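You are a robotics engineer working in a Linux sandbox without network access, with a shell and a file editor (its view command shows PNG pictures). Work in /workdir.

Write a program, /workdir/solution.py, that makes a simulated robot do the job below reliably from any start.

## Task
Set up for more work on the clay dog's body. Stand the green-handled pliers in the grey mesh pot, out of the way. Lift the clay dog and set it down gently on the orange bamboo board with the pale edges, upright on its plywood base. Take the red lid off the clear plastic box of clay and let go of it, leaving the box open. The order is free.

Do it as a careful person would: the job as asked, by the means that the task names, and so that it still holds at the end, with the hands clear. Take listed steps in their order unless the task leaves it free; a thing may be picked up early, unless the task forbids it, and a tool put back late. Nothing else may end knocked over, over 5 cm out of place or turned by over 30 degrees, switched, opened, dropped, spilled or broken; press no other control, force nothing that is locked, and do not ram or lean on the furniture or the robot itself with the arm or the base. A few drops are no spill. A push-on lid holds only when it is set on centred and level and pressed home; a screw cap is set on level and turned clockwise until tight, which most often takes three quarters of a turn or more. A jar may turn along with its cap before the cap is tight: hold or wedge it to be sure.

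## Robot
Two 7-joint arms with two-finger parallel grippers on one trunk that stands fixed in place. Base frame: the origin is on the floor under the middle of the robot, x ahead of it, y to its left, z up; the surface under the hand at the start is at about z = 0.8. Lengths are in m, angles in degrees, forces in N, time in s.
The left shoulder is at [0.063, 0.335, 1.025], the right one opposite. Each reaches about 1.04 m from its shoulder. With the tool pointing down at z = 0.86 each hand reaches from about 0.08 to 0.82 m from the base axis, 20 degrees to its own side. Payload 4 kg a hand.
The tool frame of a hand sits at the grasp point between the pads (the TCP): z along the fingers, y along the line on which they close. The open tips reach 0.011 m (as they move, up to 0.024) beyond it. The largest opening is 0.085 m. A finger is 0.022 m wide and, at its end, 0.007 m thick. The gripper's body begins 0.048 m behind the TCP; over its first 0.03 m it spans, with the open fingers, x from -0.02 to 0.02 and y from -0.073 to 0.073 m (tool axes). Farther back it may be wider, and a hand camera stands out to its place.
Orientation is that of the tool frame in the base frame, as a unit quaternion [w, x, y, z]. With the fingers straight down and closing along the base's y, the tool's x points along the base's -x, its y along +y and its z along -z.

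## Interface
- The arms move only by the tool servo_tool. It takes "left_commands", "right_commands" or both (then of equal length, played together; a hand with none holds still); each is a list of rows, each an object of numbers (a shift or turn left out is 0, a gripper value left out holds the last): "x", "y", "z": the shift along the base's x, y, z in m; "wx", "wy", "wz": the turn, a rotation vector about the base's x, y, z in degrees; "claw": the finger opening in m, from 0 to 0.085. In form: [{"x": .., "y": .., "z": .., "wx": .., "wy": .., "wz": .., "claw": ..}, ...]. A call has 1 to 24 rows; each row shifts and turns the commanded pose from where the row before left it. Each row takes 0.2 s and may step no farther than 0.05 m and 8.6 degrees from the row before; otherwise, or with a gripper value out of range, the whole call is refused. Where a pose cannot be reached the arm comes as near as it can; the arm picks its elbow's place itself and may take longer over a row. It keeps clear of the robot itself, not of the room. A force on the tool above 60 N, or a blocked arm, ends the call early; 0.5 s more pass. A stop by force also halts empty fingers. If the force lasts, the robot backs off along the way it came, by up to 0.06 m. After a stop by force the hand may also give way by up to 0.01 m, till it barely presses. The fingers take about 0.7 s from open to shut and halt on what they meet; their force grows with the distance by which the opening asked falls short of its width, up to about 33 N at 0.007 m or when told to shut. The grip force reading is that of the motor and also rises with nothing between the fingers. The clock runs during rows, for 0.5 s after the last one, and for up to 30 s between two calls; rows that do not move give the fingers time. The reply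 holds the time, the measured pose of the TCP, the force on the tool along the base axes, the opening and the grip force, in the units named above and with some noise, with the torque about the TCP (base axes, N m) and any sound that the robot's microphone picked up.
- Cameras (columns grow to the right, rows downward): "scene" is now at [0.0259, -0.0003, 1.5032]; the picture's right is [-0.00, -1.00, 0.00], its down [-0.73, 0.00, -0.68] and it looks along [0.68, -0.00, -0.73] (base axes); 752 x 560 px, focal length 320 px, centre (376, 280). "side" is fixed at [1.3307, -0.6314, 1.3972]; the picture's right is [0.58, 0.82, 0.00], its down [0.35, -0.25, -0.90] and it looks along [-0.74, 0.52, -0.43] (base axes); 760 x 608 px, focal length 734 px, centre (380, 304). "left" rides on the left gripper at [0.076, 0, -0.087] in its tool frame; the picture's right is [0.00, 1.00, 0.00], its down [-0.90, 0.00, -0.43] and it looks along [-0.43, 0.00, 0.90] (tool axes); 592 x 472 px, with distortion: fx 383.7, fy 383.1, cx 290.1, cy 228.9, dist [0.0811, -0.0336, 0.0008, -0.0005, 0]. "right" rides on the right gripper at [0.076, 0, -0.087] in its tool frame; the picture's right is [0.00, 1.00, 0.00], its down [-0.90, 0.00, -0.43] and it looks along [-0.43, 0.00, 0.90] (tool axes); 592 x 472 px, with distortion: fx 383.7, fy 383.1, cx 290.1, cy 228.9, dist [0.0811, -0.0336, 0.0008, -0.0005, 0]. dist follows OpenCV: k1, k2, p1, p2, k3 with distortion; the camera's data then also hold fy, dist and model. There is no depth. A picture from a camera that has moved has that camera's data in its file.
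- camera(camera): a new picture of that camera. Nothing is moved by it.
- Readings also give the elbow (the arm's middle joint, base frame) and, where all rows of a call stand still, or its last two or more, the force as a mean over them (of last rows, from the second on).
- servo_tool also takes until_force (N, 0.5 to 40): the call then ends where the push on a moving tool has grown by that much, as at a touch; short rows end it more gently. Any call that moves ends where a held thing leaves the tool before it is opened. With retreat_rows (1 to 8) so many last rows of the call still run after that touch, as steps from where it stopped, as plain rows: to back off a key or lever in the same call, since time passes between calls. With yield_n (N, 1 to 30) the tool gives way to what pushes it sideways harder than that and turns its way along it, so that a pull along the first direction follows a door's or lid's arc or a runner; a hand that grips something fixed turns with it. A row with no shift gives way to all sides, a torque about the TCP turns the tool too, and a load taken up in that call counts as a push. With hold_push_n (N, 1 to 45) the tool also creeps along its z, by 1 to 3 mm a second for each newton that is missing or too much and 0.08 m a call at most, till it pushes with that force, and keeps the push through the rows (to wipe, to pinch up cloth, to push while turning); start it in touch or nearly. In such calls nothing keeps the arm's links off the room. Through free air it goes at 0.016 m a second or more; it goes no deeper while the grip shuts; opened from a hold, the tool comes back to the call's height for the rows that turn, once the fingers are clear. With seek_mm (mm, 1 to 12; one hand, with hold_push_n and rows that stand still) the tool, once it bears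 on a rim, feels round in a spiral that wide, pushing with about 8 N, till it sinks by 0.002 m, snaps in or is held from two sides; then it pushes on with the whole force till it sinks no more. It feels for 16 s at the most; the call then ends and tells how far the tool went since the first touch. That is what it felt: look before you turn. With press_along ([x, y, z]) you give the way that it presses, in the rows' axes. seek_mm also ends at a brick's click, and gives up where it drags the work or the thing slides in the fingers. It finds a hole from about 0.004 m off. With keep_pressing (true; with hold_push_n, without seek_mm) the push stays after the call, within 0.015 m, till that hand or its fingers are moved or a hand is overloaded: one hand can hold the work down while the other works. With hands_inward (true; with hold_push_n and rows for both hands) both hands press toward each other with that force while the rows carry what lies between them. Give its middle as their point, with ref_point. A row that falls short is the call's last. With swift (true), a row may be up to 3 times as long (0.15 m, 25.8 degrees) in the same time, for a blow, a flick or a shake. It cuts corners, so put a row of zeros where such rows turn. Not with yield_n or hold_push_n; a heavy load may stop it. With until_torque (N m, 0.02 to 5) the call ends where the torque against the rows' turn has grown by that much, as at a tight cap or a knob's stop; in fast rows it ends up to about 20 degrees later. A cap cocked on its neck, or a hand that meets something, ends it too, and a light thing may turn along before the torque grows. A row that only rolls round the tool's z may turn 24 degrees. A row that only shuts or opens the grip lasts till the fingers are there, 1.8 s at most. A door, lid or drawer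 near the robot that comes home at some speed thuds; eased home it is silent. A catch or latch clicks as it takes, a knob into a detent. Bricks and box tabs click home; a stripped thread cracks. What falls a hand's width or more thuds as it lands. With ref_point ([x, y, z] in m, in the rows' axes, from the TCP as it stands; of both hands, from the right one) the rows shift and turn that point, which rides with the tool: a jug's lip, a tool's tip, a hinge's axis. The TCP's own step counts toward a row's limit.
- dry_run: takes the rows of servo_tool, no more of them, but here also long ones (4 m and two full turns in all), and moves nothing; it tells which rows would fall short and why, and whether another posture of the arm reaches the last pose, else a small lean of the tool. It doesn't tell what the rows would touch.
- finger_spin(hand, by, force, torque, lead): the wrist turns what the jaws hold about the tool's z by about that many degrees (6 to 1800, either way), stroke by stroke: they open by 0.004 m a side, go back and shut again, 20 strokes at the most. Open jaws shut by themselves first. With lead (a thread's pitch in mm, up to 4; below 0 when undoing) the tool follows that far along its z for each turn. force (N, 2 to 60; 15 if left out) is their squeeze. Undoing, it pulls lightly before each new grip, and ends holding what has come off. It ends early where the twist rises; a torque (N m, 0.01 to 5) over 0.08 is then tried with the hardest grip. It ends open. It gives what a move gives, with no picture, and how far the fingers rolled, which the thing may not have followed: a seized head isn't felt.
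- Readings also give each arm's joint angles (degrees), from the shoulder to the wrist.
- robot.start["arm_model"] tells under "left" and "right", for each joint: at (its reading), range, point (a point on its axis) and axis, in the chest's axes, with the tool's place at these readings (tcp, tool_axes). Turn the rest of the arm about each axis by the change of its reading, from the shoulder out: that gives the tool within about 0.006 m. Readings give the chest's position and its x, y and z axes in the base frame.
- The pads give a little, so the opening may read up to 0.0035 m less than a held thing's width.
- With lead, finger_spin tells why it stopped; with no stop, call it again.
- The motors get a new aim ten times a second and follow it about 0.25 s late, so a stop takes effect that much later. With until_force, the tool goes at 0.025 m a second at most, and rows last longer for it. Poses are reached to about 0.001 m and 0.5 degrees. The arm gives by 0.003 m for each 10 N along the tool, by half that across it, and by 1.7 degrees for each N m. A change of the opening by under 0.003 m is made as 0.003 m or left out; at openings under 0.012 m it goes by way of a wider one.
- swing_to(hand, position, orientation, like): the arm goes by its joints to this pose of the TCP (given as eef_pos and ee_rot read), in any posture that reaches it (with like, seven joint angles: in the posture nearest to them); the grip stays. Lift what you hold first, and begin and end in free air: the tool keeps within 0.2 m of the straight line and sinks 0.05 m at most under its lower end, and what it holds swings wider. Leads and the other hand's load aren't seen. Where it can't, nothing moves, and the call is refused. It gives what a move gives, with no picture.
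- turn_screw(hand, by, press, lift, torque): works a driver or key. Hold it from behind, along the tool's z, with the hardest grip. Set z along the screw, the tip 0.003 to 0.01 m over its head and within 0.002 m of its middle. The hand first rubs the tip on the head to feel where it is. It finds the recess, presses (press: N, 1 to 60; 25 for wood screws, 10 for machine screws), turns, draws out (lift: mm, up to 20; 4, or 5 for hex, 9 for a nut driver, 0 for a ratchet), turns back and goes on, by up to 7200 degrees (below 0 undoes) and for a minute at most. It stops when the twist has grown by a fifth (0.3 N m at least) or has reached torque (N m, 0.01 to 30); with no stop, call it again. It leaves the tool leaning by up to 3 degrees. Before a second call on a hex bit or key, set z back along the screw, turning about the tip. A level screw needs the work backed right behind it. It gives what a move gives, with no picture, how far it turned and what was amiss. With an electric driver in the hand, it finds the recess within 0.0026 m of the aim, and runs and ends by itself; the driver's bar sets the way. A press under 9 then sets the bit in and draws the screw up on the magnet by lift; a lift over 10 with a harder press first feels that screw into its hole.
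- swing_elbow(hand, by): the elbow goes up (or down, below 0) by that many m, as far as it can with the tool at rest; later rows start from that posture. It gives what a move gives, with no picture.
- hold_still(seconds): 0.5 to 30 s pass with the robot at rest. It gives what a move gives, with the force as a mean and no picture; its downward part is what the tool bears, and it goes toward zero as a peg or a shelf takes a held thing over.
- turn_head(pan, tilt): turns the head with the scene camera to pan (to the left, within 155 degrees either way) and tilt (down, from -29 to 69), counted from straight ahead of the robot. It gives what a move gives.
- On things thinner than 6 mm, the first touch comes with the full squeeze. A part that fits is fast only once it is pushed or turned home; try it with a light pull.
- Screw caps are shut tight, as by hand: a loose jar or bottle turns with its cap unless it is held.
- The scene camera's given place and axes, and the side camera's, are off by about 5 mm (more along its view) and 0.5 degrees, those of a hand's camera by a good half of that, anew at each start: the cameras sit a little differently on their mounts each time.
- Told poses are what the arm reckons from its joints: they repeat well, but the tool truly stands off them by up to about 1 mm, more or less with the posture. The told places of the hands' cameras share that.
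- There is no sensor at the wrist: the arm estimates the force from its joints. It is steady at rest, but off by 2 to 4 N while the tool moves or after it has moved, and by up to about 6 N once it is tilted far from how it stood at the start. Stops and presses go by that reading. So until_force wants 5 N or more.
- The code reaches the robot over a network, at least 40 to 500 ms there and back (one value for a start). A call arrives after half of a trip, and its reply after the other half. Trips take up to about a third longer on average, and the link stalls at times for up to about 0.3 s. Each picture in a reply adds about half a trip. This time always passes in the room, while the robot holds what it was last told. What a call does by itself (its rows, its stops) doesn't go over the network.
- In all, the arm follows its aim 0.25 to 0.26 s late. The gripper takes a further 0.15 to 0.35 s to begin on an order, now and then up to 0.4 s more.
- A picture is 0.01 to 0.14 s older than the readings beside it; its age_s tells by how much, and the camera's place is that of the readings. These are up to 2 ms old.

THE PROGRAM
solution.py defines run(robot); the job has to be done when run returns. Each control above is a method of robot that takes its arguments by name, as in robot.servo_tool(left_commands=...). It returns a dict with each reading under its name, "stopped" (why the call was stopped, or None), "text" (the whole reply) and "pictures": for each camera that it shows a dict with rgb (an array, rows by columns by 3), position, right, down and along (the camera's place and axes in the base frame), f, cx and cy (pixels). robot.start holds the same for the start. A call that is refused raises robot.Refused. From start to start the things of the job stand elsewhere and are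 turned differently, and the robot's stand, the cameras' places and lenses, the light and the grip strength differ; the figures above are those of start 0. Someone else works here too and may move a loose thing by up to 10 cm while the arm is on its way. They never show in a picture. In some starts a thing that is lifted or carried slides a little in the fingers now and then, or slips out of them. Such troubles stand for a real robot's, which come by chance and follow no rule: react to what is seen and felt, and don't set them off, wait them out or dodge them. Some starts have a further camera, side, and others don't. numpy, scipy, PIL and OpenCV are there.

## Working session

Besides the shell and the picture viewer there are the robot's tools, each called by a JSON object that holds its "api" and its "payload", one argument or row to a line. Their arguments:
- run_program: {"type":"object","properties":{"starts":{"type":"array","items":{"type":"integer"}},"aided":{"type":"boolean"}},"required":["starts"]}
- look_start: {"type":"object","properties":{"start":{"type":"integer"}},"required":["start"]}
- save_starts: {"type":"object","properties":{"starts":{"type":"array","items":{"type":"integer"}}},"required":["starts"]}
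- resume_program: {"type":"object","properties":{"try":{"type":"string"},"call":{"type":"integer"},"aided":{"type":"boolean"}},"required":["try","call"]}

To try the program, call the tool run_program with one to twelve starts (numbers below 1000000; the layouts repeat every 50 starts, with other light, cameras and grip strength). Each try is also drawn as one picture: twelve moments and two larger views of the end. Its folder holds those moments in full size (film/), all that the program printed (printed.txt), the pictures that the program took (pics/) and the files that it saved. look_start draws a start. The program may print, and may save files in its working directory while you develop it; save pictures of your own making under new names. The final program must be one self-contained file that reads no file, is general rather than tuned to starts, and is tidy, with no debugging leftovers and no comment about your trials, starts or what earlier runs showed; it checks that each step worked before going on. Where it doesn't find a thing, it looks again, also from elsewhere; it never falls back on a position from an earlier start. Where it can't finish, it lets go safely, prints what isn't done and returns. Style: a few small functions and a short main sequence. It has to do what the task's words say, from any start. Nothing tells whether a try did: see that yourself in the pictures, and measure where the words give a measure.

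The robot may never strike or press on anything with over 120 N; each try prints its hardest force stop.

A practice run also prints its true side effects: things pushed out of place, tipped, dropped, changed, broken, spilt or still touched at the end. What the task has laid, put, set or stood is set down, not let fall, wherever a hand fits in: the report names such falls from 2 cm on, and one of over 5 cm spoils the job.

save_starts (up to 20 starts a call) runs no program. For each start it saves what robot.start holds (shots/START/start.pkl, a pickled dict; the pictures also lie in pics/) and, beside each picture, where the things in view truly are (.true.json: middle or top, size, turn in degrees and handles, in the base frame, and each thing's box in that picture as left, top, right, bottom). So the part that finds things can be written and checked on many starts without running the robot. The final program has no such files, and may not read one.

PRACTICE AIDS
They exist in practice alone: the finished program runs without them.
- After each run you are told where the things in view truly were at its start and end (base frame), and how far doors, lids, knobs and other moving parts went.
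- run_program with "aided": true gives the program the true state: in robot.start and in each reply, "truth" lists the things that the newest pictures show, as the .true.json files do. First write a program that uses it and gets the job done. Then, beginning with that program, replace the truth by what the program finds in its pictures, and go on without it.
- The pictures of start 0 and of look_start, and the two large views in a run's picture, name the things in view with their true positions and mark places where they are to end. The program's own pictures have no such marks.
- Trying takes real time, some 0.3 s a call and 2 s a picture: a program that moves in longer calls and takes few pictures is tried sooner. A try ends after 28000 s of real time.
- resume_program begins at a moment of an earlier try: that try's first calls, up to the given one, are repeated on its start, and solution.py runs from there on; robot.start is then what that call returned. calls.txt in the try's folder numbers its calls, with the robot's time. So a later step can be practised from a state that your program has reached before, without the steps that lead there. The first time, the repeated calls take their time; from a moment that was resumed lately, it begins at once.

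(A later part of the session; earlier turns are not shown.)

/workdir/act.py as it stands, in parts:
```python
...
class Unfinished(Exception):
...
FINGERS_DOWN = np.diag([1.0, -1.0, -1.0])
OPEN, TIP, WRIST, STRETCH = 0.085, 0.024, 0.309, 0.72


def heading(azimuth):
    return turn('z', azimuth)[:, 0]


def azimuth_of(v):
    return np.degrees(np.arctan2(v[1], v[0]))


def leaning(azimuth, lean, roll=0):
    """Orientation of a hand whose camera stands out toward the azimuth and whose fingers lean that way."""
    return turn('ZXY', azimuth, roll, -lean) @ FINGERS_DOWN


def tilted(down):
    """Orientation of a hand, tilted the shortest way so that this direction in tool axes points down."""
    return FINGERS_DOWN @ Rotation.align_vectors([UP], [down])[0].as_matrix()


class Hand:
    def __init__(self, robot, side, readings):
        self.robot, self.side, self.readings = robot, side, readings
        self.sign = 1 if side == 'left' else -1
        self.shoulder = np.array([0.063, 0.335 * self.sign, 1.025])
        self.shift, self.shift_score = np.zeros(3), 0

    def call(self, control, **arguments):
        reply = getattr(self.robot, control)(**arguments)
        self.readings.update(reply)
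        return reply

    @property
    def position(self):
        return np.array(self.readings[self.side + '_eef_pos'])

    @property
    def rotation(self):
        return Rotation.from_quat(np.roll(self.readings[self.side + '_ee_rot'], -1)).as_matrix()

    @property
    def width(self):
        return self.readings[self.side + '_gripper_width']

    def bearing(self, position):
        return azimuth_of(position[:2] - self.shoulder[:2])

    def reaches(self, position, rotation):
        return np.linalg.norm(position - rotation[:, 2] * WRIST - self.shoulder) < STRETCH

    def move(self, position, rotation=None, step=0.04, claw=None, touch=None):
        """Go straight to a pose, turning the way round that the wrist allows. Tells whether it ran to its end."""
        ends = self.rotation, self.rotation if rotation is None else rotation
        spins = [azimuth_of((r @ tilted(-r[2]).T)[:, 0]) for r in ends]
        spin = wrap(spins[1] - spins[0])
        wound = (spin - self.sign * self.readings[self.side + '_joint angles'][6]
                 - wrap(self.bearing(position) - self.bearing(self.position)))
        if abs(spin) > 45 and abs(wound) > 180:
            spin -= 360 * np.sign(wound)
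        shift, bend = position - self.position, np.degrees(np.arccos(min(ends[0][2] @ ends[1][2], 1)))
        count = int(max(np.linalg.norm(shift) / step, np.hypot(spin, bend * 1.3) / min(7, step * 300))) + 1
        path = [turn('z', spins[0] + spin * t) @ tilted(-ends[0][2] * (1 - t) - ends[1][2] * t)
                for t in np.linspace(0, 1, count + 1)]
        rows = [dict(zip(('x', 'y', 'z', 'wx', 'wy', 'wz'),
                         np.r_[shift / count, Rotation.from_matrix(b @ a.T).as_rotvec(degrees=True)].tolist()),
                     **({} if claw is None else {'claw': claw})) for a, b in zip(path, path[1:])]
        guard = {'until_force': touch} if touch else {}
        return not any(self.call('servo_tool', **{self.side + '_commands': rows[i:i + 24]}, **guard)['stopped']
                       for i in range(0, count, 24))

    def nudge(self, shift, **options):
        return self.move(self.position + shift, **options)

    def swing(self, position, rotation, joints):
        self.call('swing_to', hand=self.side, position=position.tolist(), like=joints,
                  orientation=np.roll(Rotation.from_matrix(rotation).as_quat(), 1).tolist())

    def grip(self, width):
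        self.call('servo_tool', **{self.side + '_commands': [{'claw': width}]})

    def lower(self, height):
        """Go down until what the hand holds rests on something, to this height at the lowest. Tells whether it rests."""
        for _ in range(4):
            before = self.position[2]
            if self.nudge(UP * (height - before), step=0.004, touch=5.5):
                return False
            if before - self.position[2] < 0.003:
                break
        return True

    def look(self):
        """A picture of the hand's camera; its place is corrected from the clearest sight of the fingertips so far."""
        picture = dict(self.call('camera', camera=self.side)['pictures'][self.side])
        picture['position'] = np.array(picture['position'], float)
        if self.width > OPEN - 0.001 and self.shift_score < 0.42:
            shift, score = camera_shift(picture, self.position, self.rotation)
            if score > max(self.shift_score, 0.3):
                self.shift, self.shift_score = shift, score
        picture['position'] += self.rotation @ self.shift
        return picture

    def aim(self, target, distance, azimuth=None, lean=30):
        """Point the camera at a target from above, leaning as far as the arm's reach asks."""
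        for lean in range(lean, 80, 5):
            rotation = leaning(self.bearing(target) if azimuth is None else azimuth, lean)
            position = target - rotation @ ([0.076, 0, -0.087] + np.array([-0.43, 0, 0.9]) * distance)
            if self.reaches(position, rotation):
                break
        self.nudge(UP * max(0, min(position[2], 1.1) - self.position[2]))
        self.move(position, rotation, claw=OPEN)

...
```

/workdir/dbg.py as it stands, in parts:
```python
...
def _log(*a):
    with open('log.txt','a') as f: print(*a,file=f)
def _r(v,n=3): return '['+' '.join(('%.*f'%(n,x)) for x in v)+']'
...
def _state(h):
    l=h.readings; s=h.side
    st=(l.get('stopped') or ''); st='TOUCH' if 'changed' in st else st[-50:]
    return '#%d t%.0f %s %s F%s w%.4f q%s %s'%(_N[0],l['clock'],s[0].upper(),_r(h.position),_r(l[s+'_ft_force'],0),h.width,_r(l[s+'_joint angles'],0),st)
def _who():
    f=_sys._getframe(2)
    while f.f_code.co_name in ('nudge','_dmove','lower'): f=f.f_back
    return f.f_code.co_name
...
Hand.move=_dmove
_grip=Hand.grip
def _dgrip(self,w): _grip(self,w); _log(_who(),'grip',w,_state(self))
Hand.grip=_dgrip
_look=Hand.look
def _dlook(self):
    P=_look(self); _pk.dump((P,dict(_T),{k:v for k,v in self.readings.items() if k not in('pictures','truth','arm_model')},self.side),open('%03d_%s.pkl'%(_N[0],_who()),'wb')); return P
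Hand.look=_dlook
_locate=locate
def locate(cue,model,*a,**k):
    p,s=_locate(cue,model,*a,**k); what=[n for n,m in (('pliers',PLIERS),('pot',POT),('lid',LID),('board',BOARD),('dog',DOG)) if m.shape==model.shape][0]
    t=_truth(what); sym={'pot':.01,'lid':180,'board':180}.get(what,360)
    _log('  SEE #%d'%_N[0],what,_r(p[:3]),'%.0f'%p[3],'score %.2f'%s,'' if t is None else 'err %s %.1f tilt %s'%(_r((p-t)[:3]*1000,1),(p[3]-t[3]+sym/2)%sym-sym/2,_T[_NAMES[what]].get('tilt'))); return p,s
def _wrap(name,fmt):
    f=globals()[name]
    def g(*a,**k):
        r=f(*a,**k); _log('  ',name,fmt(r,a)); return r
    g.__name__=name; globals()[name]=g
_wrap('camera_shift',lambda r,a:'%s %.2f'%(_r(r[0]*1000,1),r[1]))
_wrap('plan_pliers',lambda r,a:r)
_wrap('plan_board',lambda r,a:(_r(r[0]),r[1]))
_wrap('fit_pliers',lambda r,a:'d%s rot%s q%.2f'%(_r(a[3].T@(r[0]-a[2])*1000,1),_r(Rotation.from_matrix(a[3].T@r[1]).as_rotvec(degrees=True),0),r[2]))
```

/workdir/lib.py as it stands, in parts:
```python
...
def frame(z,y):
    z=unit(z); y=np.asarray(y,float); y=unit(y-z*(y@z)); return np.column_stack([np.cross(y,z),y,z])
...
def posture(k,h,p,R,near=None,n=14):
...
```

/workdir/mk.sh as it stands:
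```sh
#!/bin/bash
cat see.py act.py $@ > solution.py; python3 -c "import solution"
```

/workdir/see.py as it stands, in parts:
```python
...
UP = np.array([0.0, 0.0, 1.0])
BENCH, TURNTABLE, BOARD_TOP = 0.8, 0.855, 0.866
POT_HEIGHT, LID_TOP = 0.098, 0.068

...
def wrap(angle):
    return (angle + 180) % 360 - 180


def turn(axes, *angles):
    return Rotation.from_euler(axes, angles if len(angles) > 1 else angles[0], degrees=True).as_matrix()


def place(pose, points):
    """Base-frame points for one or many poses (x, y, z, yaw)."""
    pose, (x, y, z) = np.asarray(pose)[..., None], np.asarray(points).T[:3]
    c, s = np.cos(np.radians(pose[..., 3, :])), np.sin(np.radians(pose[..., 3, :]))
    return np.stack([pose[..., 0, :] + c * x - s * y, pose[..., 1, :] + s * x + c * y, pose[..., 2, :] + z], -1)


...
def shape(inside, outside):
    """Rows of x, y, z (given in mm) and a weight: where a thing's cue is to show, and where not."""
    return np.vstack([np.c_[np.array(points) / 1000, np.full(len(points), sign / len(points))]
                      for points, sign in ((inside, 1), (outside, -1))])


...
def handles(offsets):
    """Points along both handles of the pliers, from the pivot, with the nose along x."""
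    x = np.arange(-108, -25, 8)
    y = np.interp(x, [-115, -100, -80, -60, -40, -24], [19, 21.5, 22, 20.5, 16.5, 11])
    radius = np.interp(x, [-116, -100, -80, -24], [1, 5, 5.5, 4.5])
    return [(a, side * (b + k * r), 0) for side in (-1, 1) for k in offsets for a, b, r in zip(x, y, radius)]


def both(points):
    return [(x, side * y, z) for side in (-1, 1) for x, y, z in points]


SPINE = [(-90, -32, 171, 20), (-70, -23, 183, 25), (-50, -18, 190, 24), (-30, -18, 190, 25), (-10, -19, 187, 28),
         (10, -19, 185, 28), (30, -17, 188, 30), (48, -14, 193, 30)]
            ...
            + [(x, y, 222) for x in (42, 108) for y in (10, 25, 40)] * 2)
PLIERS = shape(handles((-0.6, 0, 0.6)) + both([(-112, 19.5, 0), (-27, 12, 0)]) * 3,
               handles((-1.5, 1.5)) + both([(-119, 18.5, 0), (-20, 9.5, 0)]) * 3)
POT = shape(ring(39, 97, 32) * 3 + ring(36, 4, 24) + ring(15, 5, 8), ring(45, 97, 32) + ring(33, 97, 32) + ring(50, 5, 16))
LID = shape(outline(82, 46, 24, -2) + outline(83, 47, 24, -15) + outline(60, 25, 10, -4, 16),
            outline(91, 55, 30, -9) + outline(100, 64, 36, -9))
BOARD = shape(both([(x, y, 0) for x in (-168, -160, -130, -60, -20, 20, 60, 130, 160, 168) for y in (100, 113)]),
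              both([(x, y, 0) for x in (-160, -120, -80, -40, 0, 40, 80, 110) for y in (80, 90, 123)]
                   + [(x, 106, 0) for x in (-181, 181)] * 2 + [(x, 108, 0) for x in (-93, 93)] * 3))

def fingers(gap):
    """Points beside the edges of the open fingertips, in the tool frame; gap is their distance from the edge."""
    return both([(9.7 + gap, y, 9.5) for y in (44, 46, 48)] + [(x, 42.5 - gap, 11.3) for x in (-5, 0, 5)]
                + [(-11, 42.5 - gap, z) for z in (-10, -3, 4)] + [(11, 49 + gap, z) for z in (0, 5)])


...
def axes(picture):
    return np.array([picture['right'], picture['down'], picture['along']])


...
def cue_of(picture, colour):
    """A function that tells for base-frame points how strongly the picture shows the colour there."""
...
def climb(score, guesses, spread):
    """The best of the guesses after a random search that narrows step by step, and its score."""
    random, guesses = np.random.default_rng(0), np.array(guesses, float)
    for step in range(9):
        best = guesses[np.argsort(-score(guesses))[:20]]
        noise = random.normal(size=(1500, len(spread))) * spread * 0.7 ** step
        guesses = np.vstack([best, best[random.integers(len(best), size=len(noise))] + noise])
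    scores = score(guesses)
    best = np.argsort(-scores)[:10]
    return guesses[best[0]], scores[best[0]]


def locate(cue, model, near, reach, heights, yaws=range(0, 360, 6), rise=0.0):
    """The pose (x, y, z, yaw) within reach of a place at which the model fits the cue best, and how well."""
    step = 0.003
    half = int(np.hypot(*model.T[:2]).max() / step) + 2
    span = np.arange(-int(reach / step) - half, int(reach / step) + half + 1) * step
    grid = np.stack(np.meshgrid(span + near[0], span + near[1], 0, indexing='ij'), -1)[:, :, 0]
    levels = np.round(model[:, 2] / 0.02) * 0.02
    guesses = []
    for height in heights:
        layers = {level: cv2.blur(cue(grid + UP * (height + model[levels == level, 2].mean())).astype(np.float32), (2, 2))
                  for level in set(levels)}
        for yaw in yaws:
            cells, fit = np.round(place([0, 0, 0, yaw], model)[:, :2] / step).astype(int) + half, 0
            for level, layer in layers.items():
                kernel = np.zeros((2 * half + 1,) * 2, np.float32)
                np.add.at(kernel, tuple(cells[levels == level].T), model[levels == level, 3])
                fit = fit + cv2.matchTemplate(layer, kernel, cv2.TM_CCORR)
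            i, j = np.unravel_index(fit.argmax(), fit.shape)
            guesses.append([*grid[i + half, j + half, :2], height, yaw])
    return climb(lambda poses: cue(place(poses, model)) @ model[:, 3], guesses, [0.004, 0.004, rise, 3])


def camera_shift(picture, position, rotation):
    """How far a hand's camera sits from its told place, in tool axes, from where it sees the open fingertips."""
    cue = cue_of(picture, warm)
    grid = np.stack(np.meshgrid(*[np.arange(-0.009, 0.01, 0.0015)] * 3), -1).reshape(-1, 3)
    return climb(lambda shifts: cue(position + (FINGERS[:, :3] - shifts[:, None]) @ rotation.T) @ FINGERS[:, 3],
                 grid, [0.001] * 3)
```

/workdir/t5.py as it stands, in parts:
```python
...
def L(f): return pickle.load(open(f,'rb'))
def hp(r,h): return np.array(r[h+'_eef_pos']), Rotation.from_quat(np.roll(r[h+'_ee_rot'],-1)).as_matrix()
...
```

```bash
cd /workdir && cp act.py act_v1.py && cp see.py see_v1.py && python3 - <<'EOF'
s=open('see.py').read()
a=s.index("SPINE = ["); b=s.index("PLIERS = shape")
s=s[:a]+'''SPINE = [(-90, -32, 167, 20), (-70, -23, 177, 25), (-50, -18, 186, 24), (-30, -18, 185, 25), (-10, -19, 182, 28),
         (10, -19, 181, 28), (30, -17, 184, 30), (48, -14, 188, 30)]
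HEAD = [(x, y, 236) for x in (66, 84) for y in (12, 28, 44, 58)]
DOG = shape([(x, y + k * w, top - 10 - 20 * abs(k)) for x, y, top, w in SPINE for k in (-0.8, -0.4, 0, 0.4, 0.8)]
            + [(x, y, top - 16) for x, y, top in HEAD] * 2,
            [(x, y + k * w, 141) for x, y, top, w in SPINE[:-1] for k in (-1.3, 1.3)] * 2
            + [(x, y, top + 10) for x, y, top, w in SPINE] + [(-114, y, 141) for y in (-50, -35, -20)] * 2
            + [(x, y, 218) for x in (42, 108) for y in (10, 25, 40)] * 2)
CHEST = shape(list(product((20, 30, 40), (-32, -18, -4), [155])),
              list(product((20, 30, 40), (-58, 22), [140])) + [(x, -18, 205) for x in (20, 30)])
'''+s[b:]
s=s.replace('''def fingers(gap):''','''def hinged(side, opening):
    """The points of the pliers with the handle opposite to this side swung out, by one or many angles."""
    swung = place(np.multiply.outer(opening, [0, 0, 0, side]), PLIERS)
    return np.where(PLIERS[:, 1:2] * side < 0, swung, PLIERS[:, :3])


def fingers(gap):''')
s=s.replace("yaws=range(0, 360, 6), rise=0.0)","yaws=range(0, 360, 6))").replace("[0.004, 0.004, rise, 3]","[0.004, 0.004, 0, 3]")
s=s.replace('''    best = np.argsort(-scores)[:10]
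    return guesses[best[0]], scores[best[0]]''','''    return guesses[scores.argmax()], scores.max()''')
s=s.replace("POT_HEIGHT, LID_TOP = 0.098, 0.068","LID_ON, LID_OFF = 0.868, 0.827")
open('see.py','w').write(s)

s=open('act.py').read()
head=s[:s.index("    def nudge(")]
head=head.replace("OPEN, TIP, WRIST, STRETCH = 0.085, 0.024, 0.309, 0.72","OPEN, TIP, WRIST, STRETCH = 0.085, 0.024, 0.309, 0.72\nREST_JOINTS, FLIPPED_JOINTS = [0, -12, 15, 80, 0, 87, 8], [70, 50, -26, 113, -82, -93, 9]")
head=head.replace("        self.shift, self.shift_score = np.zeros(3), 0\n","        self.shift, self.shift_score, self.gripped_at = np.zeros(3), 0, None\n")
head=head.replace('''    def bearing(self''','''    @property
    def joints(self):
        return np.array(self.readings[self.side + '_joint angles'])

    @property
    def holds(self):
        return self.gripped_at is not None and self.width > 0.007

    def bearing(self''')
head=head.replace('''        wound = (spin - self.sign * self.readings[self.side + '_joint angles'][6]
                 - wrap(self.bearing(position) - self.bearing(self.position)))
''','''        wound = spin - self.sign * self.joints[6] - wrap(self.bearing(position) - self.bearing(self.position))
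''')
rest='''    def nudge(self, shift, **options):
        return self.move(self.position + shift, **options)

    def rise(self, height):
        if height > self.position[2]:
            self.nudge(UP * (height - self.position[2]))

    def lower(self, height):
        """Go down until the fingers or their load rest on something, to this height at the lowest."""
        for _ in range(4):
            before = self.position[2]
            if self.nudge(UP * (height - before), step=0.004, touch=5.5) or before - self.position[2] < 0.003:
                break

    def swing(self, position, rotation, joints):
        self.call('swing_to', hand=self.side, position=position.tolist(), like=joints,
                  orientation=np.roll(Rotation.from_matrix(rotation).as_quat(), 1).tolist())

    def grip(self, thinnest, thickest):
        """Shut the fingers. Tells whether what lies between them is as thick as expected."""
        self.gripped_at = self.position, self.rotation
        self.call('servo_tool', **{self.side + '_commands': [{'claw': 0}]})
        return thinnest < self.width < thickest

    def let_go(self, opening, back):
        """Open the fingers and draw them back along their length."""
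        self.gripped_at = None
        self.call('servo_tool', **{self.side + '_commands': [{'claw': opening}]})
        self.nudge(-self.rotation[:, 2] * back, step=0.015)

    def put_back(self):
        """Set what the hand still holds down where it was taken."""
        if self.holds:
            position, rotation = self.gripped_at
            self.move(np.r_[position[:2], max(position[2], self.position[2])], rotation, step=0.02)
            self.lower(position[2] - 0.005)
            self.let_go(min(self.width + 0.012, OPEN), 0.048)

    def look(self):
        """A picture of the hand's camera; its place is corrected from the clearest sight of the fingertips so far."""
        picture = dict(self.call('camera', camera=self.side)['pictures'][self.side])
        picture['position'] = np.array(picture['position'], float)
        if self.width > OPEN - 0.001 and self.shift_score < 0.42:
            shift, score = camera_shift(picture, self.position, self.rotation)
            if score > max(self.shift_score, 0.3):
                self.shift, self.shift_score = shift, score
        picture['position'] += self.rotation @ self.shift
        return picture

    def aim(self, target, distance, azimuth=None, lean=30):
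        """Point the camera at a target from above, leaning as far as the arm's reach asks."""
        for lean in range(lean, 80, 5):
            rotation = leaning(self.bearing(target) if azimuth is None else azimuth, lean)
            position = target - rotation @ ([0.076, 0, -0.087] + np.array([-0.43, 0, 0.9]) * distance)
            if self.reaches(position, rotation):
                break
        self.rise(min(position[2], 1.1) - 0.002)
        self.move(position, rotation, claw=OPEN)

    def park(self):
        """Go up and aside, into the arm's resting posture."""
        position, rotation = np.array([0.37, 0.47 * self.sign, 1.27]), leaning(15 * self.sign, 25)
        self.rise(1.12)
        if self.joints[5] > 0 and np.linalg.norm(position - self.position) > 0.01:
            self.move(position, rotation, claw=OPEN)
        if np.abs(self.joints - REST_JOINTS).max() > 35:
            self.swing(position, rotation, REST_JOINTS)


# ---------------------------------------------------------------- finding things

VIEWPOINTS = np.array([(0.5, 0.3), (0.8, 0.15), (0.5, 0.0), (0.5, -0.3), (0.65, 0.45), (0.7, -0.2), (0.55, -0.55)])
LEFT_SIDE, FAR_SIDE, MIDDLE, RIGHT_SIDE = VIEWPOINTS[:4]


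def sure(found, least):
    pose, score = found
    return pose if score > least else None


def pot_in(picture, near, reach):
    return sure(locate(cue_of(picture, grey), POT, near, reach, [BENCH], [0]), 0.33)


def see_pot(hand, near, reach):
    return pot_in(hand.look(), near, reach)


def see_board(hand, near, reach):
    return sure(locate(cue_of(hand.look(), pale), BOARD, near, reach, [BOARD_TOP], range(-90, 90, 4)), 0.25)


def see_lid(hand, near, reach):
    return sure(locate(cue_of(hand.look(), red), LID, near, reach, [LID_ON, LID_OFF], range(-90, 90, 6)), 0.45)


def see_pliers(hand, near, reach):
    """The pose of lying pliers, with the angle by which they are open as a fifth number."""
    cue, best = cue_of(hand.look(), green), (None, 0)
    for opening in range(0, WIDE_OPEN + 1, 4):
        model = np.c_[hinged(1, opening), PLIERS[:, 3]]
        pose, score = locate(cue, model, near, reach, np.array([BOARD_TOP, TURNTABLE, BENCH]) + 0.0055)
        best = (np.r_[pose, opening], score) if score > best[1] else best
        if score > 0.75:
            break
    return sure(best, 0.45)


def see_dog(hand, near, reach):
    first = hand.look()
    clear = first['position'][2] - 1.03
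    hand.nudge(hand.rotation[:, 1] * clear * 0.1)
    return sure(locate(solid_of(first, hand.look(), clear * 0.6), DOG, near, reach, [BENCH, TURNTABLE, BOARD_TOP]), 0.5)


def find(hand, see, name, near, height=BENCH, distance=0.38):
    """A thing's pose from a close look, searching from one viewpoint after another."""
    for spot in [near[:2], *sorted(VIEWPOINTS, key=lambda v: abs(np.linalg.norm(v - near[:2]) - 0.2))[:4]]:
        hand.aim(np.r_[spot, height], distance + 0.12)
        pose = see(hand, spot, 0.35)
        if pose is not None:
            hand.aim(np.r_[pose[:2], max(height, pose[2])], distance)
            pose = see(hand, pose, 0.12)
        if pose is not None:
            return pose
    raise Unfinished('the %s cannot be seen' % name)


def same(pose, other, distance, angle=10):
    return other is not None and np.linalg.norm(pose[:2] - other[:2]) < distance and abs(wrap(pose[3] - other[3])) < angle


def within(board, points):
    """Which of the points lie over the board."""
    return (np.abs((points - board[:3]) @ turn('z', board[3]))[..., :2] < [0.175, 0.1175]).all(-1)


# ---------------------------------------------------------------- the pliers

NOSE, WIDE_OPEN = np.array([0.067, 0, 0]), 32
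PINCH = np.array([0, 0, TIP - 0.012])


def handle_spot(side):
    return np.array([-0.085, side * 0.022, 0])


def pliers_grasp(pliers, side, skew, lean, roll):
    half = np.r_[pliers[:3], pliers[3] + pliers[4] * (side < 0)]
    rotation = leaning(half[3] + 180 + skew, lean, roll)
    return place(half, [handle_spot(side)])[0] - rotation @ PINCH, rotation


def plan_pliers(hand, pliers, board):
    """The handle and the least lean of the hand that reach it. The hand may roll far only past the board's edge."""
    options = []
    for side, skew, lean, roll in product((-1, 1), (0, -20, 20), range(-36, 13, 4), range(-26, 27, 2)):
        position, rotation = pliers_grasp(pliers, side, skew, lean, roll)
        low_finger = position + rotation @ PINCH + rotation[:, 1] * np.copysign(0.004, -rotation[2, 1])
        free = pliers[2] > BOARD_TOP and not within(board, low_finger + np.outer([-0.013, 0.013], rotation[:, 0])).any()
        wound = abs(wrap(azimuth_of(rotation[:, 0]) - hand.bearing(position)))
        if abs(roll) <= (26 if free else 10) and wound < 163 and hand.reaches(position + UP * 0.03, rotation):
            options.append((abs(roll) * (0.5 if free else 2) + abs(lean) + abs(skew) - 10 * free, side, skew, lean, roll))
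    if not options:
        raise Unfinished('the pliers lie out of reach')
    return min(options)[1:]


def take_pliers(hand, pliers, board):
    """Pick the pliers up by one handle. Gives that handle's side and the pliers' axes in the tool frame."""
    side, skew, *_ = plan = plan_pliers(hand, pliers, board)
    position, rotation = pliers_grasp(pliers, *plan)
    hand.move(position + UP * 0.15 - heading(hand.bearing(position)) * 0.09, rotation)
    hand.move(position - rotation[:, 2] * 0.06, rotation, claw=0.021)
    for gap, tolerance in ((0.03, 0.015), (0, 0.008), (None, 0.008)):
        seen = see_pliers(hand, pliers, 0.03)
        if not same(pliers, seen, tolerance):
            return None
        if gap is not None:
            pliers = seen
            position, rotation = pliers_grasp(pliers, *plan)
            if not hand.move(position - rotation[:, 2] * gap, rotation, step=0.01 if gap else 0.003, touch=5):
                hand.nudge(-rotation[:, 2] * 0.0007)
    if hand.grip(0.007, 0.017):
        hand.nudge(UP * 0.025, step=0.01)
        return (side, rotation.T @ turn('z', pliers[3] + pliers[4] * (side < 0) + skew)) if hand.holds else None


def fit_pliers(picture, side, anchor, position, rotation, spread):
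    """Where an anchor point on the pliers is and how they are turned, near a guess; spread is in the guess's axes."""
    cue = cue_of(picture, green)

    def posed(changes):
        turned = Rotation.from_rotvec(changes[..., 3:6], degrees=True).as_matrix()
        return position + changes[..., :3] @ rotation.T, rotation @ turned

    def score(changes):
        places, turns = posed(changes)
        points = hinged(side, np.clip(changes[:, 6] + WIDE_OPEN / 2, 0, WIDE_OPEN)) - anchor
        fit = cue(places[:, None] + points @ turns.transpose(0, 2, 1)) @ PLIERS[:, 3]
        return fit - 0.015 * ((changes[:, :6] / spread) ** 2).sum(1)
    scatter = np.r_[spread, WIDE_OPEN / 2]
    change, quality = climb(score, np.random.default_rng(0).normal(size=(20000, 7)) * scatter, scatter / 4)
    return *posed(change), quality


def stands_in(pot, picture):
    spread = [0.004, 0.02, 0.02, 90, 25, 25]
    nose, rotation, quality = fit_pliers(picture, 1, NOSE, pot[:3] + UP * 0.006, turn('y', 90), spread)
    return quality > 0.3 and np.linalg.norm(nose - pot[:3]) < 0.05 and rotation[2, 0] < -0.7


def hang_pliers(hand, side, held, pivot, target, step):
    """Bring the pivot to the target, nose down, so that the jaws clear the pot's rim whether they are shut or open."""
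    rotation = tilted(held @ heading(side * WIDE_OPEN / 2))
    rotation = turn('z', hand.bearing(target) - 75 - azimuth_of(rotation[:, 2])) @ rotation
    hand.move(target - rotation @ pivot, rotation, step=step)


def insert_pliers(hand, watcher, side, held, pot):
    """Lower the pliers into the pot in stages, while the other hand watches; a miss starts them again from the top."""
    heights, stage, pinch, spot = BENCH + np.array([0.225, 0.195, 0.172, 0.125]), 0, PINCH, handle_spot(side)
    hand.nudge(UP * 0.08 - heading(hand.bearing(hand.position)) * 0.1)
    for _ in range(16):
        if stage == 0:
            watcher.aim(pot[:3] + UP * 0.18, 0.4, azimuth=70, lean=65)
        hang_pliers(hand, side, held, pinch - held @ spot, np.r_[pot[:2], heights[stage]], 0.01 if stage else 0.03)
        if not hand.holds:
            return pot
        picture = watcher.look()
        seen = pot_in(picture, pot, 0.15)
        if stage < 2:
            at, rotation, quality = fit_pliers(picture, side, spot, hand.position + hand.rotation @ pinch,
                                               hand.rotation @ held, [0.006, 0.003, 0.004, 5, 8, 3])
            if quality > 0.4:
                pinch, held = hand.rotation.T @ (at - hand.position), hand.rotation.T @ rotation
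        pivot = hand.rotation @ (pinch - held @ spot)
        aligned = seen is not None and np.linalg.norm((hand.position + pivot - seen[:3])[:2]) < 0.014
        pot, stage = pot if seen is None else seen, stage + 1 if aligned else 0
        if stage == len(heights):
            hand.lower(BENCH + 0.055 - pivot[2])
            if hand.position[2] + pivot[2] < BENCH + 0.088:
                hand.nudge(UP * 0.001)
                return pot
            stage = 0
        if stage == 0:
            hand.rise(heights[0] - pivot[2] - 0.005)
    raise Unfinished('the pliers do not go into the pot')


def stow_pliers(left, right):
    pot = find(left, see_pot, 'pot', LEFT_SIDE)
    board, pliers = find(left, see_board, 'board', FAR_SIDE, BOARD_TOP), FAR_SIDE
    for _ in range(8):
        pliers = find(left, see_pliers, 'pliers', pliers)
        taken = take_pliers(left, pliers, board)
        if taken:
            pot = insert_pliers(left, right, *taken, pot)
        left.let_go(0.024, 0.07)
        if taken:
            left.rise(1.15)
            picture = right.look()
            seen = pot_in(picture, pot, 0.1)
            if seen is not None and stands_in(seen, picture):
                return
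            right.park()
            left.park()
            pliers = (pliers[:2] + pot[:2]) / 2
    raise Unfinished('the pliers do not stay in the fingers')


# ---------------------------------------------------------------- the dog

PLINTH = [(x, y, 0) for x in (-0.115, 0.115) for y in (-0.057, 0.035)]
LIFT = 0.028


def dog_grasp(dog, lean, spin=0, lift=0):
    """Round the chest from above, with the camera toward the head, or toward the tail for a spin of 180."""
    return place(dog, [(0.012, -0.02, 0.16 + 0.012 * (lean / 50) ** 2 + lift)])[0], leaning(dog[3] + spin, lean)


def take_dog(hand, dog, lean, spin=0):
    """Come down round the dog, see that its body still stands between the fingers, and lift it a little."""
    position, rotation = dog_grasp(dog, lean, spin)
    behind = position - heading(dog[3]) * 0.008
    hand.move(behind + UP * 0.13, rotation)
    if not hand.move(behind, rotation, step=0.02, touch=5) and hand.position[2] > position[2] + 0.006:
        return False
    first = hand.look()
    hand.nudge(position - behind, step=0.004)
    body = place(dog, CHEST[:, :3] - [0.06 * (spin != 0), 0, 0])
    if solid_of(first, hand.look(), 0.06)(body) @ CHEST[:, 3] < 0.6 or not hand.grip(0.046, 0.06):
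        return False
    hand.nudge(UP * LIFT, step=0.005)
    return hand.holds


def carry_dog(hand, route, lean, spin=0):
    """Carry the held dog low along the route and set it down at its end."""
    for pose in route:
        if hand.holds:
            hand.move(*dog_grasp(pose, lean, spin, LIFT), step=0.022)
    if hand.holds:
        hand.lower(hand.position[2] - LIFT - 0.015)


def plan_board(hand, board):
    """A pose of the dog wholly on the board, clear of its far end, and the least lean that reaches it."""
    for lean, skew in ((25, 0), (30, 10), (35, 18), (40, 22), (44, 26), (48, 26), (52, 28)):
        goal = np.r_[board[:3], board[3] + skew * np.sign(wrap(hand.bearing(board) - board[3]))]
        goal[:3] += heading(board[3]) * -0.03 + heading(goal[3] + 90) * 0.011
        if hand.reaches(*dog_grasp(goal, lean, lift=LIFT)):
            break
    return goal, lean


def shift_dog(hand, dog, stage):
    """Stand the dog on the stage. Gives where it was let go."""
    lean, spin = (25, 0) if abs(wrap(dog[3] - hand.bearing(dog))) < 100 else (0, 180)
    if take_dog(hand, dog, lean, spin):
        carry_dog(hand, [np.r_[stage[:2], dog[2:]], np.r_[stage[:2], dog[2], stage[3]], stage], lean, spin)


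def board_dog(hand, dog, board):
    goal, lean = plan_board(hand, board)
    halfway = [goal - [0.18, 0.2, 0, 0]] if dog[0] < goal[0] - 0.18 else []
    if take_dog(hand, dog, lean):
        carry_dog(hand, [np.r_[dog[:2], BOARD_TOP, dog[3]], *halfway, goal], lean)


def move_dog(left, right):
    """The right hand stands the dog beside the box, head forward; from there the left hand reaches the board."""
    box = find(left, see_lid, 'box', MIDDLE)
    board = find(left, see_board, 'board', FAR_SIDE, BOARD_TOP)
    if see_pliers(left, board, 0.12) is not None:
        raise Unfinished('the pliers are in the way')
    left.park()
    stage = np.array([board[0] - 0.388, min(board[1] - 0.3, box[1] - 0.23), BENCH, -40])
    hand, near = right, np.r_[RIGHT_SIDE, BENCH + 0.17]
    for _ in range(12):
        dog = find(hand, see_dog, 'dog', near, near[2], 0.3)
        if dog[2] > BENCH and hand is left:
            board = find(left, see_board, 'board', board, BOARD_TOP)
            if within(board, place(dog, PLINTH)).all():
                return
        if hand is (left if dog[2] > BENCH or same(stage, dog, 0.08, 20) else right):
            board_dog(left, dog, board) if hand is left else shift_dog(right, dog, stage)
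            near, arrived = hand.position, hand is right and hand.holds
            hand.let_go(OPEN, 0.08)
            hand.nudge(-hand.rotation[:, 2] * 0.04 + UP * 0.08)
            if not arrived:
                continue
        else:
            near = dog[:3] + UP * 0.17
        hand.park()
        hand = right if hand is left else left
    raise Unfinished('the dog does not stay in the fingers')


# ---------------------------------------------------------------- the lid

def hold_box(hand, box):
    """Take the box by its near end, under the lid."""
    hand.move(np.array([0.38, -0.15, 1.2]), leaning(20, 40))
    hand.swing(place(box, [(-0.071, 0, 0.22)])[0], leaning(box[3], 70), FLIPPED_JOINTS)
    for back, above in ((0.101, 0.08), (0.101, 0.02), (0.076, 0.002), (0.056, 0)):
        position = place(np.r_[box[:2], BENCH, box[3]], [(-back, 0, 0.0185 + above)])[0]
        hand.move(position, leaning(box[3], 70), step=0.03 if back > 0.1 else 0.005, touch=None if above > 0.05 else 6)
        seen = see_lid(hand, box, 0.03)
        if not same(box, seen, 0.015):
            return False
        if above > 0.01:
            box = seen
    return hand.grip(0.07, 0.083)


def pinch_lid(hand, lid):
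    """Pinch the raised rim of the lid's right side, away from the pot."""
    rim, rotation = place(lid, [(-0.035, -0.043, TIP)])[0], leaning(lid[3], -10)
    hand.move(rim + [0.05, 0, 0.18], rotation, claw=0.03)
    hand.move(rim + UP * 0.025, rotation)
    hand.lower(rim[2] - 0.015)
    hand.nudge(UP * 0.0008)
    return hand.grip(0.008, 0.017)


def remove_lid(hand, holder, lid):
    """Pull the lid off the held box and lay it beside it. Tells whether it lies there."""
    box, width = lid, holder.width
    for _ in range(5):
        lid = find(hand, see_lid, 'lid', lid)
        if lid[2] == LID_OFF:
            return True
        if pinch_lid(hand, lid):
            hand.nudge(UP * 0.035, step=0.002)
            if holder.width < width - 0.003:
                hand.put_back()
                return False
        if hand.holds:
            hand.nudge(np.r_[box[:2] - lid[:2] + [0.02, -0.15], 0], step=0.03)
        if hand.holds:
            hand.nudge(UP * (LID_OFF + TIP + 0.015 - hand.position[2]), step=0.02)
            hand.lower(LID_OFF + TIP - 0.02)
        hand.let_go(0.03, 0.08)
    return False


def open_box(left, right):
    lid = MIDDLE
    for _ in range(4):
        lid = find(left, see_lid, 'lid', lid)
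        left.park()
        done = lid[2] == LID_OFF or hold_box(right, lid) and remove_lid(left, right, lid)
        left.park()
        right.let_go(OPEN, 0.048)
        right.park()
        if done:
            return
    raise Unfinished('the lid does not come off')


# ---------------------------------------------------------------- the job

def run(robot):
    readings = dict(robot.start)
    hands = Hand(robot, 'left', readings), Hand(robot, 'right', readings)
    for hand in hands:
        hand.park()
    for step, aim in ((stow_pliers, 'pliers in the pot'), (move_dog, 'dog on the board'), (open_box, 'lid off the box')):
        try:
            step(*hands)
        except (Unfinished, robot.Refused) as reason:
            print('Not done: %s (%s)' % (aim, reason))
        for hand in hands:
            hand.put_back()
            hand.park()
'''
open('act.py','w').write(head+rest)

s=open('dbg.py').read()
s=s.replace('''_grip=Hand.grip
def _dgrip(self,w): _grip(self,w); _log(_who(),'grip',w,_state(self))
Hand.grip=_dgrip''','''_grip=Hand.grip
def _dgrip(self,*a): r=_grip(self,*a); _log(_who(),'GRIP',r,_state(self)); return r
Hand.grip=_dgrip
_swing=Hand.swing
def _dswing(self,*a): _swing(self,*a); _log(_who(),'swing',_state(self))
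Hand.swing=_dswing
_solid=solid_of
def solid_of(a,b,n):
    f=_solid(a,b,n)
    if n>.061: return f
    def g(p): r=f(p); _log('   CHEST %.2f'%(r@CHEST[:,3])); return r
    return g''')
s=s.replace("('nudge','_dmove','lower')","('nudge','_dmove','lower','rise')")
s=s.replace("_wrap('camera_shift',lambda r,a:'%s %.2f'%(_r(r[0]*1000,1),r[1]))\n","")
s=s.replace("_wrap('fit_pliers',lambda r,a:'d%s rot%s q%.2f'%(_r(a[3].T@(r[0]-a[2])*1000,1),_r(Rotation.from_matrix(a[3].T@r[1]).as_rotvec(degrees=True),0),r[2]))",
"_wrap('fit_pliers',lambda r,a:'d%s rot%s q%.2f'%(_r(a[4].T@(r[0]-a[3])*1000,1),_r(Rotation.from_matrix(a[4].T@r[1]).as_rotvec(degrees=True),0),r[2]))")
open('dbg.py','w').write(s)
EOF
./mk.sh dbg.py && cat > t9.py <<'EOF'
from t5 import *
import glob,time
def tp(T):
    t=T['clay dog model']; c=np.array(t['centre']); return np.r_[c[:2],c[2]-.123,t['yaw']+90]
for d in ('runs/016_start0','runs/016_start9'):
    o=[]
    fs=sorted(glob.glob(d+'/*see_dog.pkl'))
    for a,b in zip(fs[::2],fs[1::2]):
        Pa,T,r,h=L(a); Pb=L(b)[0]; t=tp(T); s=solid_of(Pa,Pb,(Pa['position'][2]-1.03)*.6); p,sc=locate(s,DOG,t,.3,[BENCH,TURNTABLE,BOARD_TOP])
        o.append('%s %.0f %.2f'%(np.round((p-t)[:3]*1000),wrap(p[3]-t[3]),sc))
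    print(o)
    fs=sorted(glob.glob(d+'/*take_dog.pkl'))
    for a,b in list(zip(fs[::2],fs[1::2]))[3::4]:
        Pa,T,r,h=L(a); t=tp(T); s=solid_of(Pa,L(b)[0],.06)
        print('chest',[round(float(s(place(t,CHEST[:,:3]+dd))@CHEST[:,3]),2) for dd in ([0,0,0],[0,.008,0],[0,-.008,0],[0,.02,0],[0,-.02,0],[.04,0,0],[-.04,0,0])])
    for f in sorted(glob.glob(d+'/*insert_pliers.pkl')):
        P,T,r,h=L(f)
        if h=='left': continue
        p,R=hp(r,'left'); held=leaning(180,0,-24 if f[-21:-18]<'060' and '9/' in f else 0 if '9/' in f else -8).T
        at,A,q=fit_pliers(P,-1,handle_spot(-1),p+R@PINCH,R@held,[0.006, 0.003, 0.004, 5, 8, 3])
        c=at+A@(np.array([-.024,.0105,0])-handle_spot(-1)); c2=at+A@(np.array([-.024,-.0105,0])-handle_spot(-1)); t=np.array(T['long-nosed pliers']['centre'])
        print(f[-21:-18],np.round((R@held).T@(at-p-R@PINCH)*1000),np.round(Rotation.from_matrix((R@held).T@A).as_rotvec(degrees=True)),'%.2f'%q,np.round((c-t)*1000),np.round((c2-t)*1000))
    for f in sorted(glob.glob(d+'/*stands_in.pkl')):
        P,T,r,h=L(f); pot=pot_in(P,T['tool pot']['centre'],.1); print('stands',stands_in(pot,P),fit_pliers(P,1,NOSE,pot[:3]+UP*.006,turn('y',90),[0.004,0.02,0.02,90,25,25])[2])
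EOF
python3 t9.py; grep plan_pliers runs/016_start0/log.txt
```

```text
['[-5. -2.  0.] -2 0.95', '[-4. -1.  0.] 0 0.98', '[ 3. -1.  0.] 0 0.93', '[-3.  4.  0.] -3 0.88']
chest [1.0, 0.88, 1.0, 0.29, 0.29, 0.89, 0.33]
chest [0.78, 0.89, 0.78, 0.42, 0.07, 0.76, 0.0]
033 [ 3. -0. -4.] [2. 0. 1.] 0.49 [-14.  -7.   6.] [ 2.  5. -0.]
036 [ 3.  0. -3.] [-0.  0.  0.] 0.49 [-12.  -9.   5.] [ 3.  5. -0.]
038 [ 2.  1. -6.] [ 6.  4. -0.] 0.50 [-11. -11.   5.] [ 5.  1. -0.]
040 [ 2.  1. -6.] [8. 4. 1.] 0.53 [-13. -11.   6.] [ 3. -0.  0.]
stands True 0.3708567833862364
['[-2.  7.  0.] 1 0.77', '[-4.  4.  0.] -0 0.90', '[2. 1. 0.] 1 0.87', '[-3.  3.  0.] -1 0.91', '[ 2. -4.  0.] 2 0.81', '[-2.  1.  0.] 0 0.88']
chest [0.89, 0.78, 1.0, 0.18, 0.42, 0.67, 0.22]
chest [1.0, 0.89, 1.0, 0.29, 0.29, 0.56, 0.44]
chest [1.0, 1.0, 1.0, 0.29, 0.29, 0.67, 0.67]
034 [ 4. -1. -3.] [-2.  3. -1.] 0.37 [-16.   0.  -0.] [ 1. 11. -6.]
037 [-5. -1.  2.] [ 5.  4. -1.] 0.19 [-17.   5.  14.] [ 1. 15.  9.]
039 [2. 0. 1.] [ 4.  4. -0.] 0.19 [-18.   3.   6.] [-1. 14.  2.]
041 [-0.  0.  1.] [3. 5. 1.] 0.20 [-18.   2.   9.] [-1. 13.  4.]
070 [ 4. -1. -2.] [ 4. -3.  1.] 0.73 [ 5. 13.  1.] [25. 14. -6.]
073 [ 6.  2. -5.] [1. 2. 5.] 0.71 [-2.  3.  3.] [18.  5. -3.]
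075 [ 5.  1. -5.] [ 3. -2.  4.] 0.68 [-0.  7.  4.] [20.  8. -2.]
077 [ 9. -1. -4.] [ 5. -3.  5.] 0.61 [ 1. 11.  1.] [21. 11. -4.]
stands False 0.15467195469111505
stands True 0.7514051245719874
   plan_pliers (-1, 0, 0, -4)
```

```bash
cd /workdir && python3 - <<'EOF'
s=open('see.py').read()
s=s.replace('''def hinged(side, opening):
    """The points of the pliers with the handle opposite to this side swung out, by one or many angles."""
    swung = place(np.multiply.outer(opening, [0, 0, 0, side]), PLIERS)
    return np.where(PLIERS[:, 1:2] * side < 0, swung, PLIERS[:, :3])''','''def hinged(points, side, opening):
    """Points of the pliers with the handle opposite to this side swung out, by one or many angles."""
    return np.where(points[:, 1:2] * side < 0, place(np.multiply.outer(opening, [0, 0, 0, side]), points), points[:, :3])''')
s=s.replace("POT = shape(","HANDLES = np.array(handles([0]) + both([(-111, 19.7, 0)])) / 1000\nPOT = shape(")
open('see.py','w').write(s)
s=open('act.py').read()
s=s.replace("hinged(1, opening)","hinged(PLIERS, 1, opening)")
s=s.replace('''        points = hinged(side, np.clip(changes[:, 6] + WIDE_OPEN / 2, 0, WIDE_OPEN)) - anchor
        fit = cue(places[:, None] + points @ turns.transpose(0, 2, 1)) @ PLIERS[:, 3]
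        return fit - 0.015''','''        points = hinged(HANDLES, side, np.clip(changes[:, 6] + WIDE_OPEN / 2, 0, WIDE_OPEN)) - anchor
        points = places[:, None] + points @ turns.transpose(0, 2, 1)
        fit = sum(weight * cue(points + axes(picture)[0] * offset).mean(1)
                  for offset, weight in ((-0.009, -0.4), (-0.002, 0.5), (0.002, 0.5), (0.009, -0.4)))
        return fit - 0.015''')
open('act.py','w').write(s)
EOF
sed -i "s/else 0 if '9\/' in f else -8/else 0 if '9\/' in f else -4/" t9.py; python3 t9.py | grep -v "^chest\|^\['"
```

```text
033 [ 3. -1. -5.] [-0.  0.  0.] 0.85 [-14.  -7.   6.] [ 3.  5. -0.]
036 [ 1. -1. -5.] [-2.  0. -1.] 0.86 [-11.  -8.   6.] [5. 5. 0.]
038 [ 3. -1. -4.] [ 1.  1. -0.] 0.86 [-13.  -7.   4.] [ 4.  5. -1.]
040 [ 2.  0. -6.] [ 1.  1. -0.] 0.83 [-13.  -9.   4.] [ 3.  3. -1.]
stands True 0.7856218139006531
034 [3. 1. 0.] [-4.  5.  0.] 0.60 [-17.  -1.   2.] [-1. 10. -4.]
037 [2. 1. 2.] [-0.  6.  0.] 0.37 [-18.  -1.   7.] [-1. 12.  3.]
039 [1. 0. 2.] [-16.   5.  -3.] 0.45 [-9. -3.  3.] [ 4. 13.  1.]
041 [4. 2. 0.] [-14.   5.  -0.] 0.50 [-13.  -5.   1.] [ 1. 10. -1.]
070 [ 8. -1. -4.] [ 1. -6.  2.] 0.88 [ 2. 13. -2.] [22. 14. -9.]
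073 [ 8. -0. -5.] [ 0. -4.  2.] 0.85 [ 2. 11. -2.] [22. 12. -7.]
075 [11. -0. -4.] [ 3. -5.  3.] 0.82 [ 1. 12. -3.] [21. 13. -8.]
077 [11.  0. -6.] [ 3. -5.  3.] 0.74 [ 1. 11. -3.] [22. 11. -8.]
stands False 0.16364549995190722
stands True 0.9578379304656949
```

```bash
cd /workdir && sed -i 's/return quality > 0.3 and np.linalg.norm(nose/return quality > 0.5 and np.linalg.norm(nose/; s/if quality > 0.4:/if quality > 0.5:/' act.py && ./mk.sh dbg.py
```

```text
(no output)
```

{"api": "run_program", "payload": {
  "starts": [9,6,7],
  "aided": true
}}

```text
start 9: the program ran to its end; ended at 427 s after 224 calls; force stops 0; side effects: none; picture: runs/017_start9/film.png
truly, at the start (base frame, m): long-nosed pliers middle [0.843, 0.158, 0.871], turned -121.0 degrees; tool pot middle [0.532, 0.27, 0.849], turned -10.0 degrees; clay dog model middle [0.465, -0.22, 0.923], turned 18.0 degrees; bamboo board middle [0.938, 0.102, 0.86], turned -69.0 degrees; scrap box middle [0.52, 0.07, 0.83], turned 0.0 degrees; clay strip middle [0.486, -0.163, 0.823]; lid middle [0.52, 0.07, 0.859], turned 0.0 degrees; thick clay roll middle [0.518, 0.072, 0.82]; steel spatula middle [0.795, -0.138, 0.858], turned -95.0 degrees
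truly, at the end (base frame, m): long-nosed pliers middle [0.541, 0.283, 0.884], turned -164.0 degrees; tool pot middle [0.531, 0.269, 0.849], turned -9.0 degrees; clay dog model middle [0.966, 0.118, 0.988], turned -105.0 degrees; bamboo board middle [0.954, 0.11, 0.86], turned -74.0 degrees; scrap box middle [0.52, 0.07, 0.83], turned 0.0 degrees
truly, parts that move: pliers arm turns from 0 (shut) to 32 (open) degrees: 0 at the start, 0 to 32 on the way, 26.7 at the end; plywood turntable turns from 0 (shut) to 360 (open) degrees: 0 at the start, -5.8 to 0.1 on the way, -5.4 at the end; left bench drawer slides from 0 (shut) to 360 (open) mm: 0 at the start, 0 to 0 on the way, 0 at the end; middle bench drawer slides from 0 (shut) to 360 (open) mm: 0 at the start, 0 to 0 on the way, 0 at the end; calipers leg turns from -10 (shut) to 70 (open) degrees: 0 at the start, 0 to 0 on the way, 0 at the end
Not done: lid off the box (the lid does not come off)

start 6: the program ran to its end; ended at 424 s after 178 calls; force stops 0; side effects: none; picture: runs/017_start6/film.png
truly, at the start (base frame, m): long-nosed pliers middle [0.793, 0.108, 0.871], turned -121.0 degrees; tool pot middle [0.443, 0.132, 0.849], turned 84.0 degrees; clay dog model middle [0.483, -0.389, 0.923], turned 180.0 degrees; bamboo board middle [0.888, 0.052, 0.86], turned -69.0 degrees; scrap box middle [0.47, 0.02, 0.83], turned 0.0 degrees; lid middle [0.47, 0.02, 0.859], turned 0.0 degrees; thick clay roll middle [0.468, 0.022, 0.82]; clay strip middle [0.444, -0.436, 0.823]
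truly, at the end (base frame, m): long-nosed pliers middle [0.455, 0.139, 0.882], turned -143.0 degrees; tool pot middle [0.442, 0.131, 0.849], turned 84.0 degrees; clay dog model middle [0.866, 0.05, 0.988], turned -96.0 degrees; bamboo board middle [0.886, 0.051, 0.86], turned -68.0 degrees; scrap box middle [0.47, 0.02, 0.83], turned 0.0 degrees
truly, parts that move: pliers arm turns from 0 (shut) to 32 (open) degrees: 0 at the start, 0 to 2.4 on the way, 0.1 at the end; plywood turntable turns from 0 (shut) to 360 (open) degrees: 0 at the start, 0 to 0.6 on the way, 0.5 at the end; middle bench drawer slides from 0 (shut) to 360 (open) mm: 0 at the start, 0 to 0 on the way, 0 at the end; left bench drawer slides from 0 (shut) to 360 (open) mm: 0 at the start, 0 to 0 on the way, 0 at the end; calipers leg turns from -10 (shut) to 70 (open) degrees: 0 at the start, 0 to 0 on the way, 0 at the end; right bench drawer slides from 0 (shut) to 360 (open) mm: 0 at the start, 0 to 0 on the way, 0 at the end
Not done: lid off the box (the lid does not come off)

start 7: the program ran to its end; ended at 367 s after 179 calls; force stops 0; side effects: scrap box was pushed out of place; picture: runs/017_start7/film.png
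truly, at the start (base frame, m): long-nosed pliers middle [0.743, 0.108, 0.871], turned -121.0 degrees; tool pot middle [0.339, 0.392, 0.849], turned 121.0 degrees; clay dog model middle [0.459, -0.47, 0.923], turned -27.0 degrees; bamboo board middle [0.838, 0.052, 0.86], turned -69.0 degrees; scrap box middle [0.42, 0.02, 0.83], turned 0.0 degrees; lid middle [0.42, 0.02, 0.859], turned 0.0 degrees; thick clay roll middle [0.418, 0.022, 0.82]
truly, at the end (base frame, m): long-nosed pliers middle [0.343, 0.406, 0.882], turned -104.0 degrees; tool pot middle [0.338, 0.391, 0.849], turned 121.0 degrees; clay dog model middle [0.812, 0.052, 0.988], turned -94.0 degrees; bamboo board middle [0.837, 0.051, 0.86], turned -69.0 degrees; scrap box middle [0.55, 0.04, 0.83], turned -18.0 degrees; pliers arm middle [0.323, 0.419, 0.906], turned to 0.1 degrees (shut 0.0, open 32.0)
truly, parts that move: pliers arm turns from 0 (shut) to 32 (open) degrees: 0 at the start, 0 to 0.9 on the way, 0.1 at the end; plywood turntable turns from 0 (shut) to 360 (open) degrees: 0 at the start, -0.1 to 0.1 on the way, 0.1 at the end; left bench drawer slides from 0 (shut) to 360 (open) mm: 0 at the start, 0 to 0 on the way, 0 at the end; calipers leg turns from -10 (shut) to 70 (open) degrees: 0 at the start, 0 to 0 on the way, 0 at the end; right bench drawer slides from 0 (shut) to 360 (open) mm: 0 at the start, 0 to 0 on the way, 0 at the end; middle bench drawer slides from 0 (shut) to 360 (open) mm: 0 at the start, 0 to 0 on the way, 0 at the end
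Not done: lid off the box (the lid does not come off)
```

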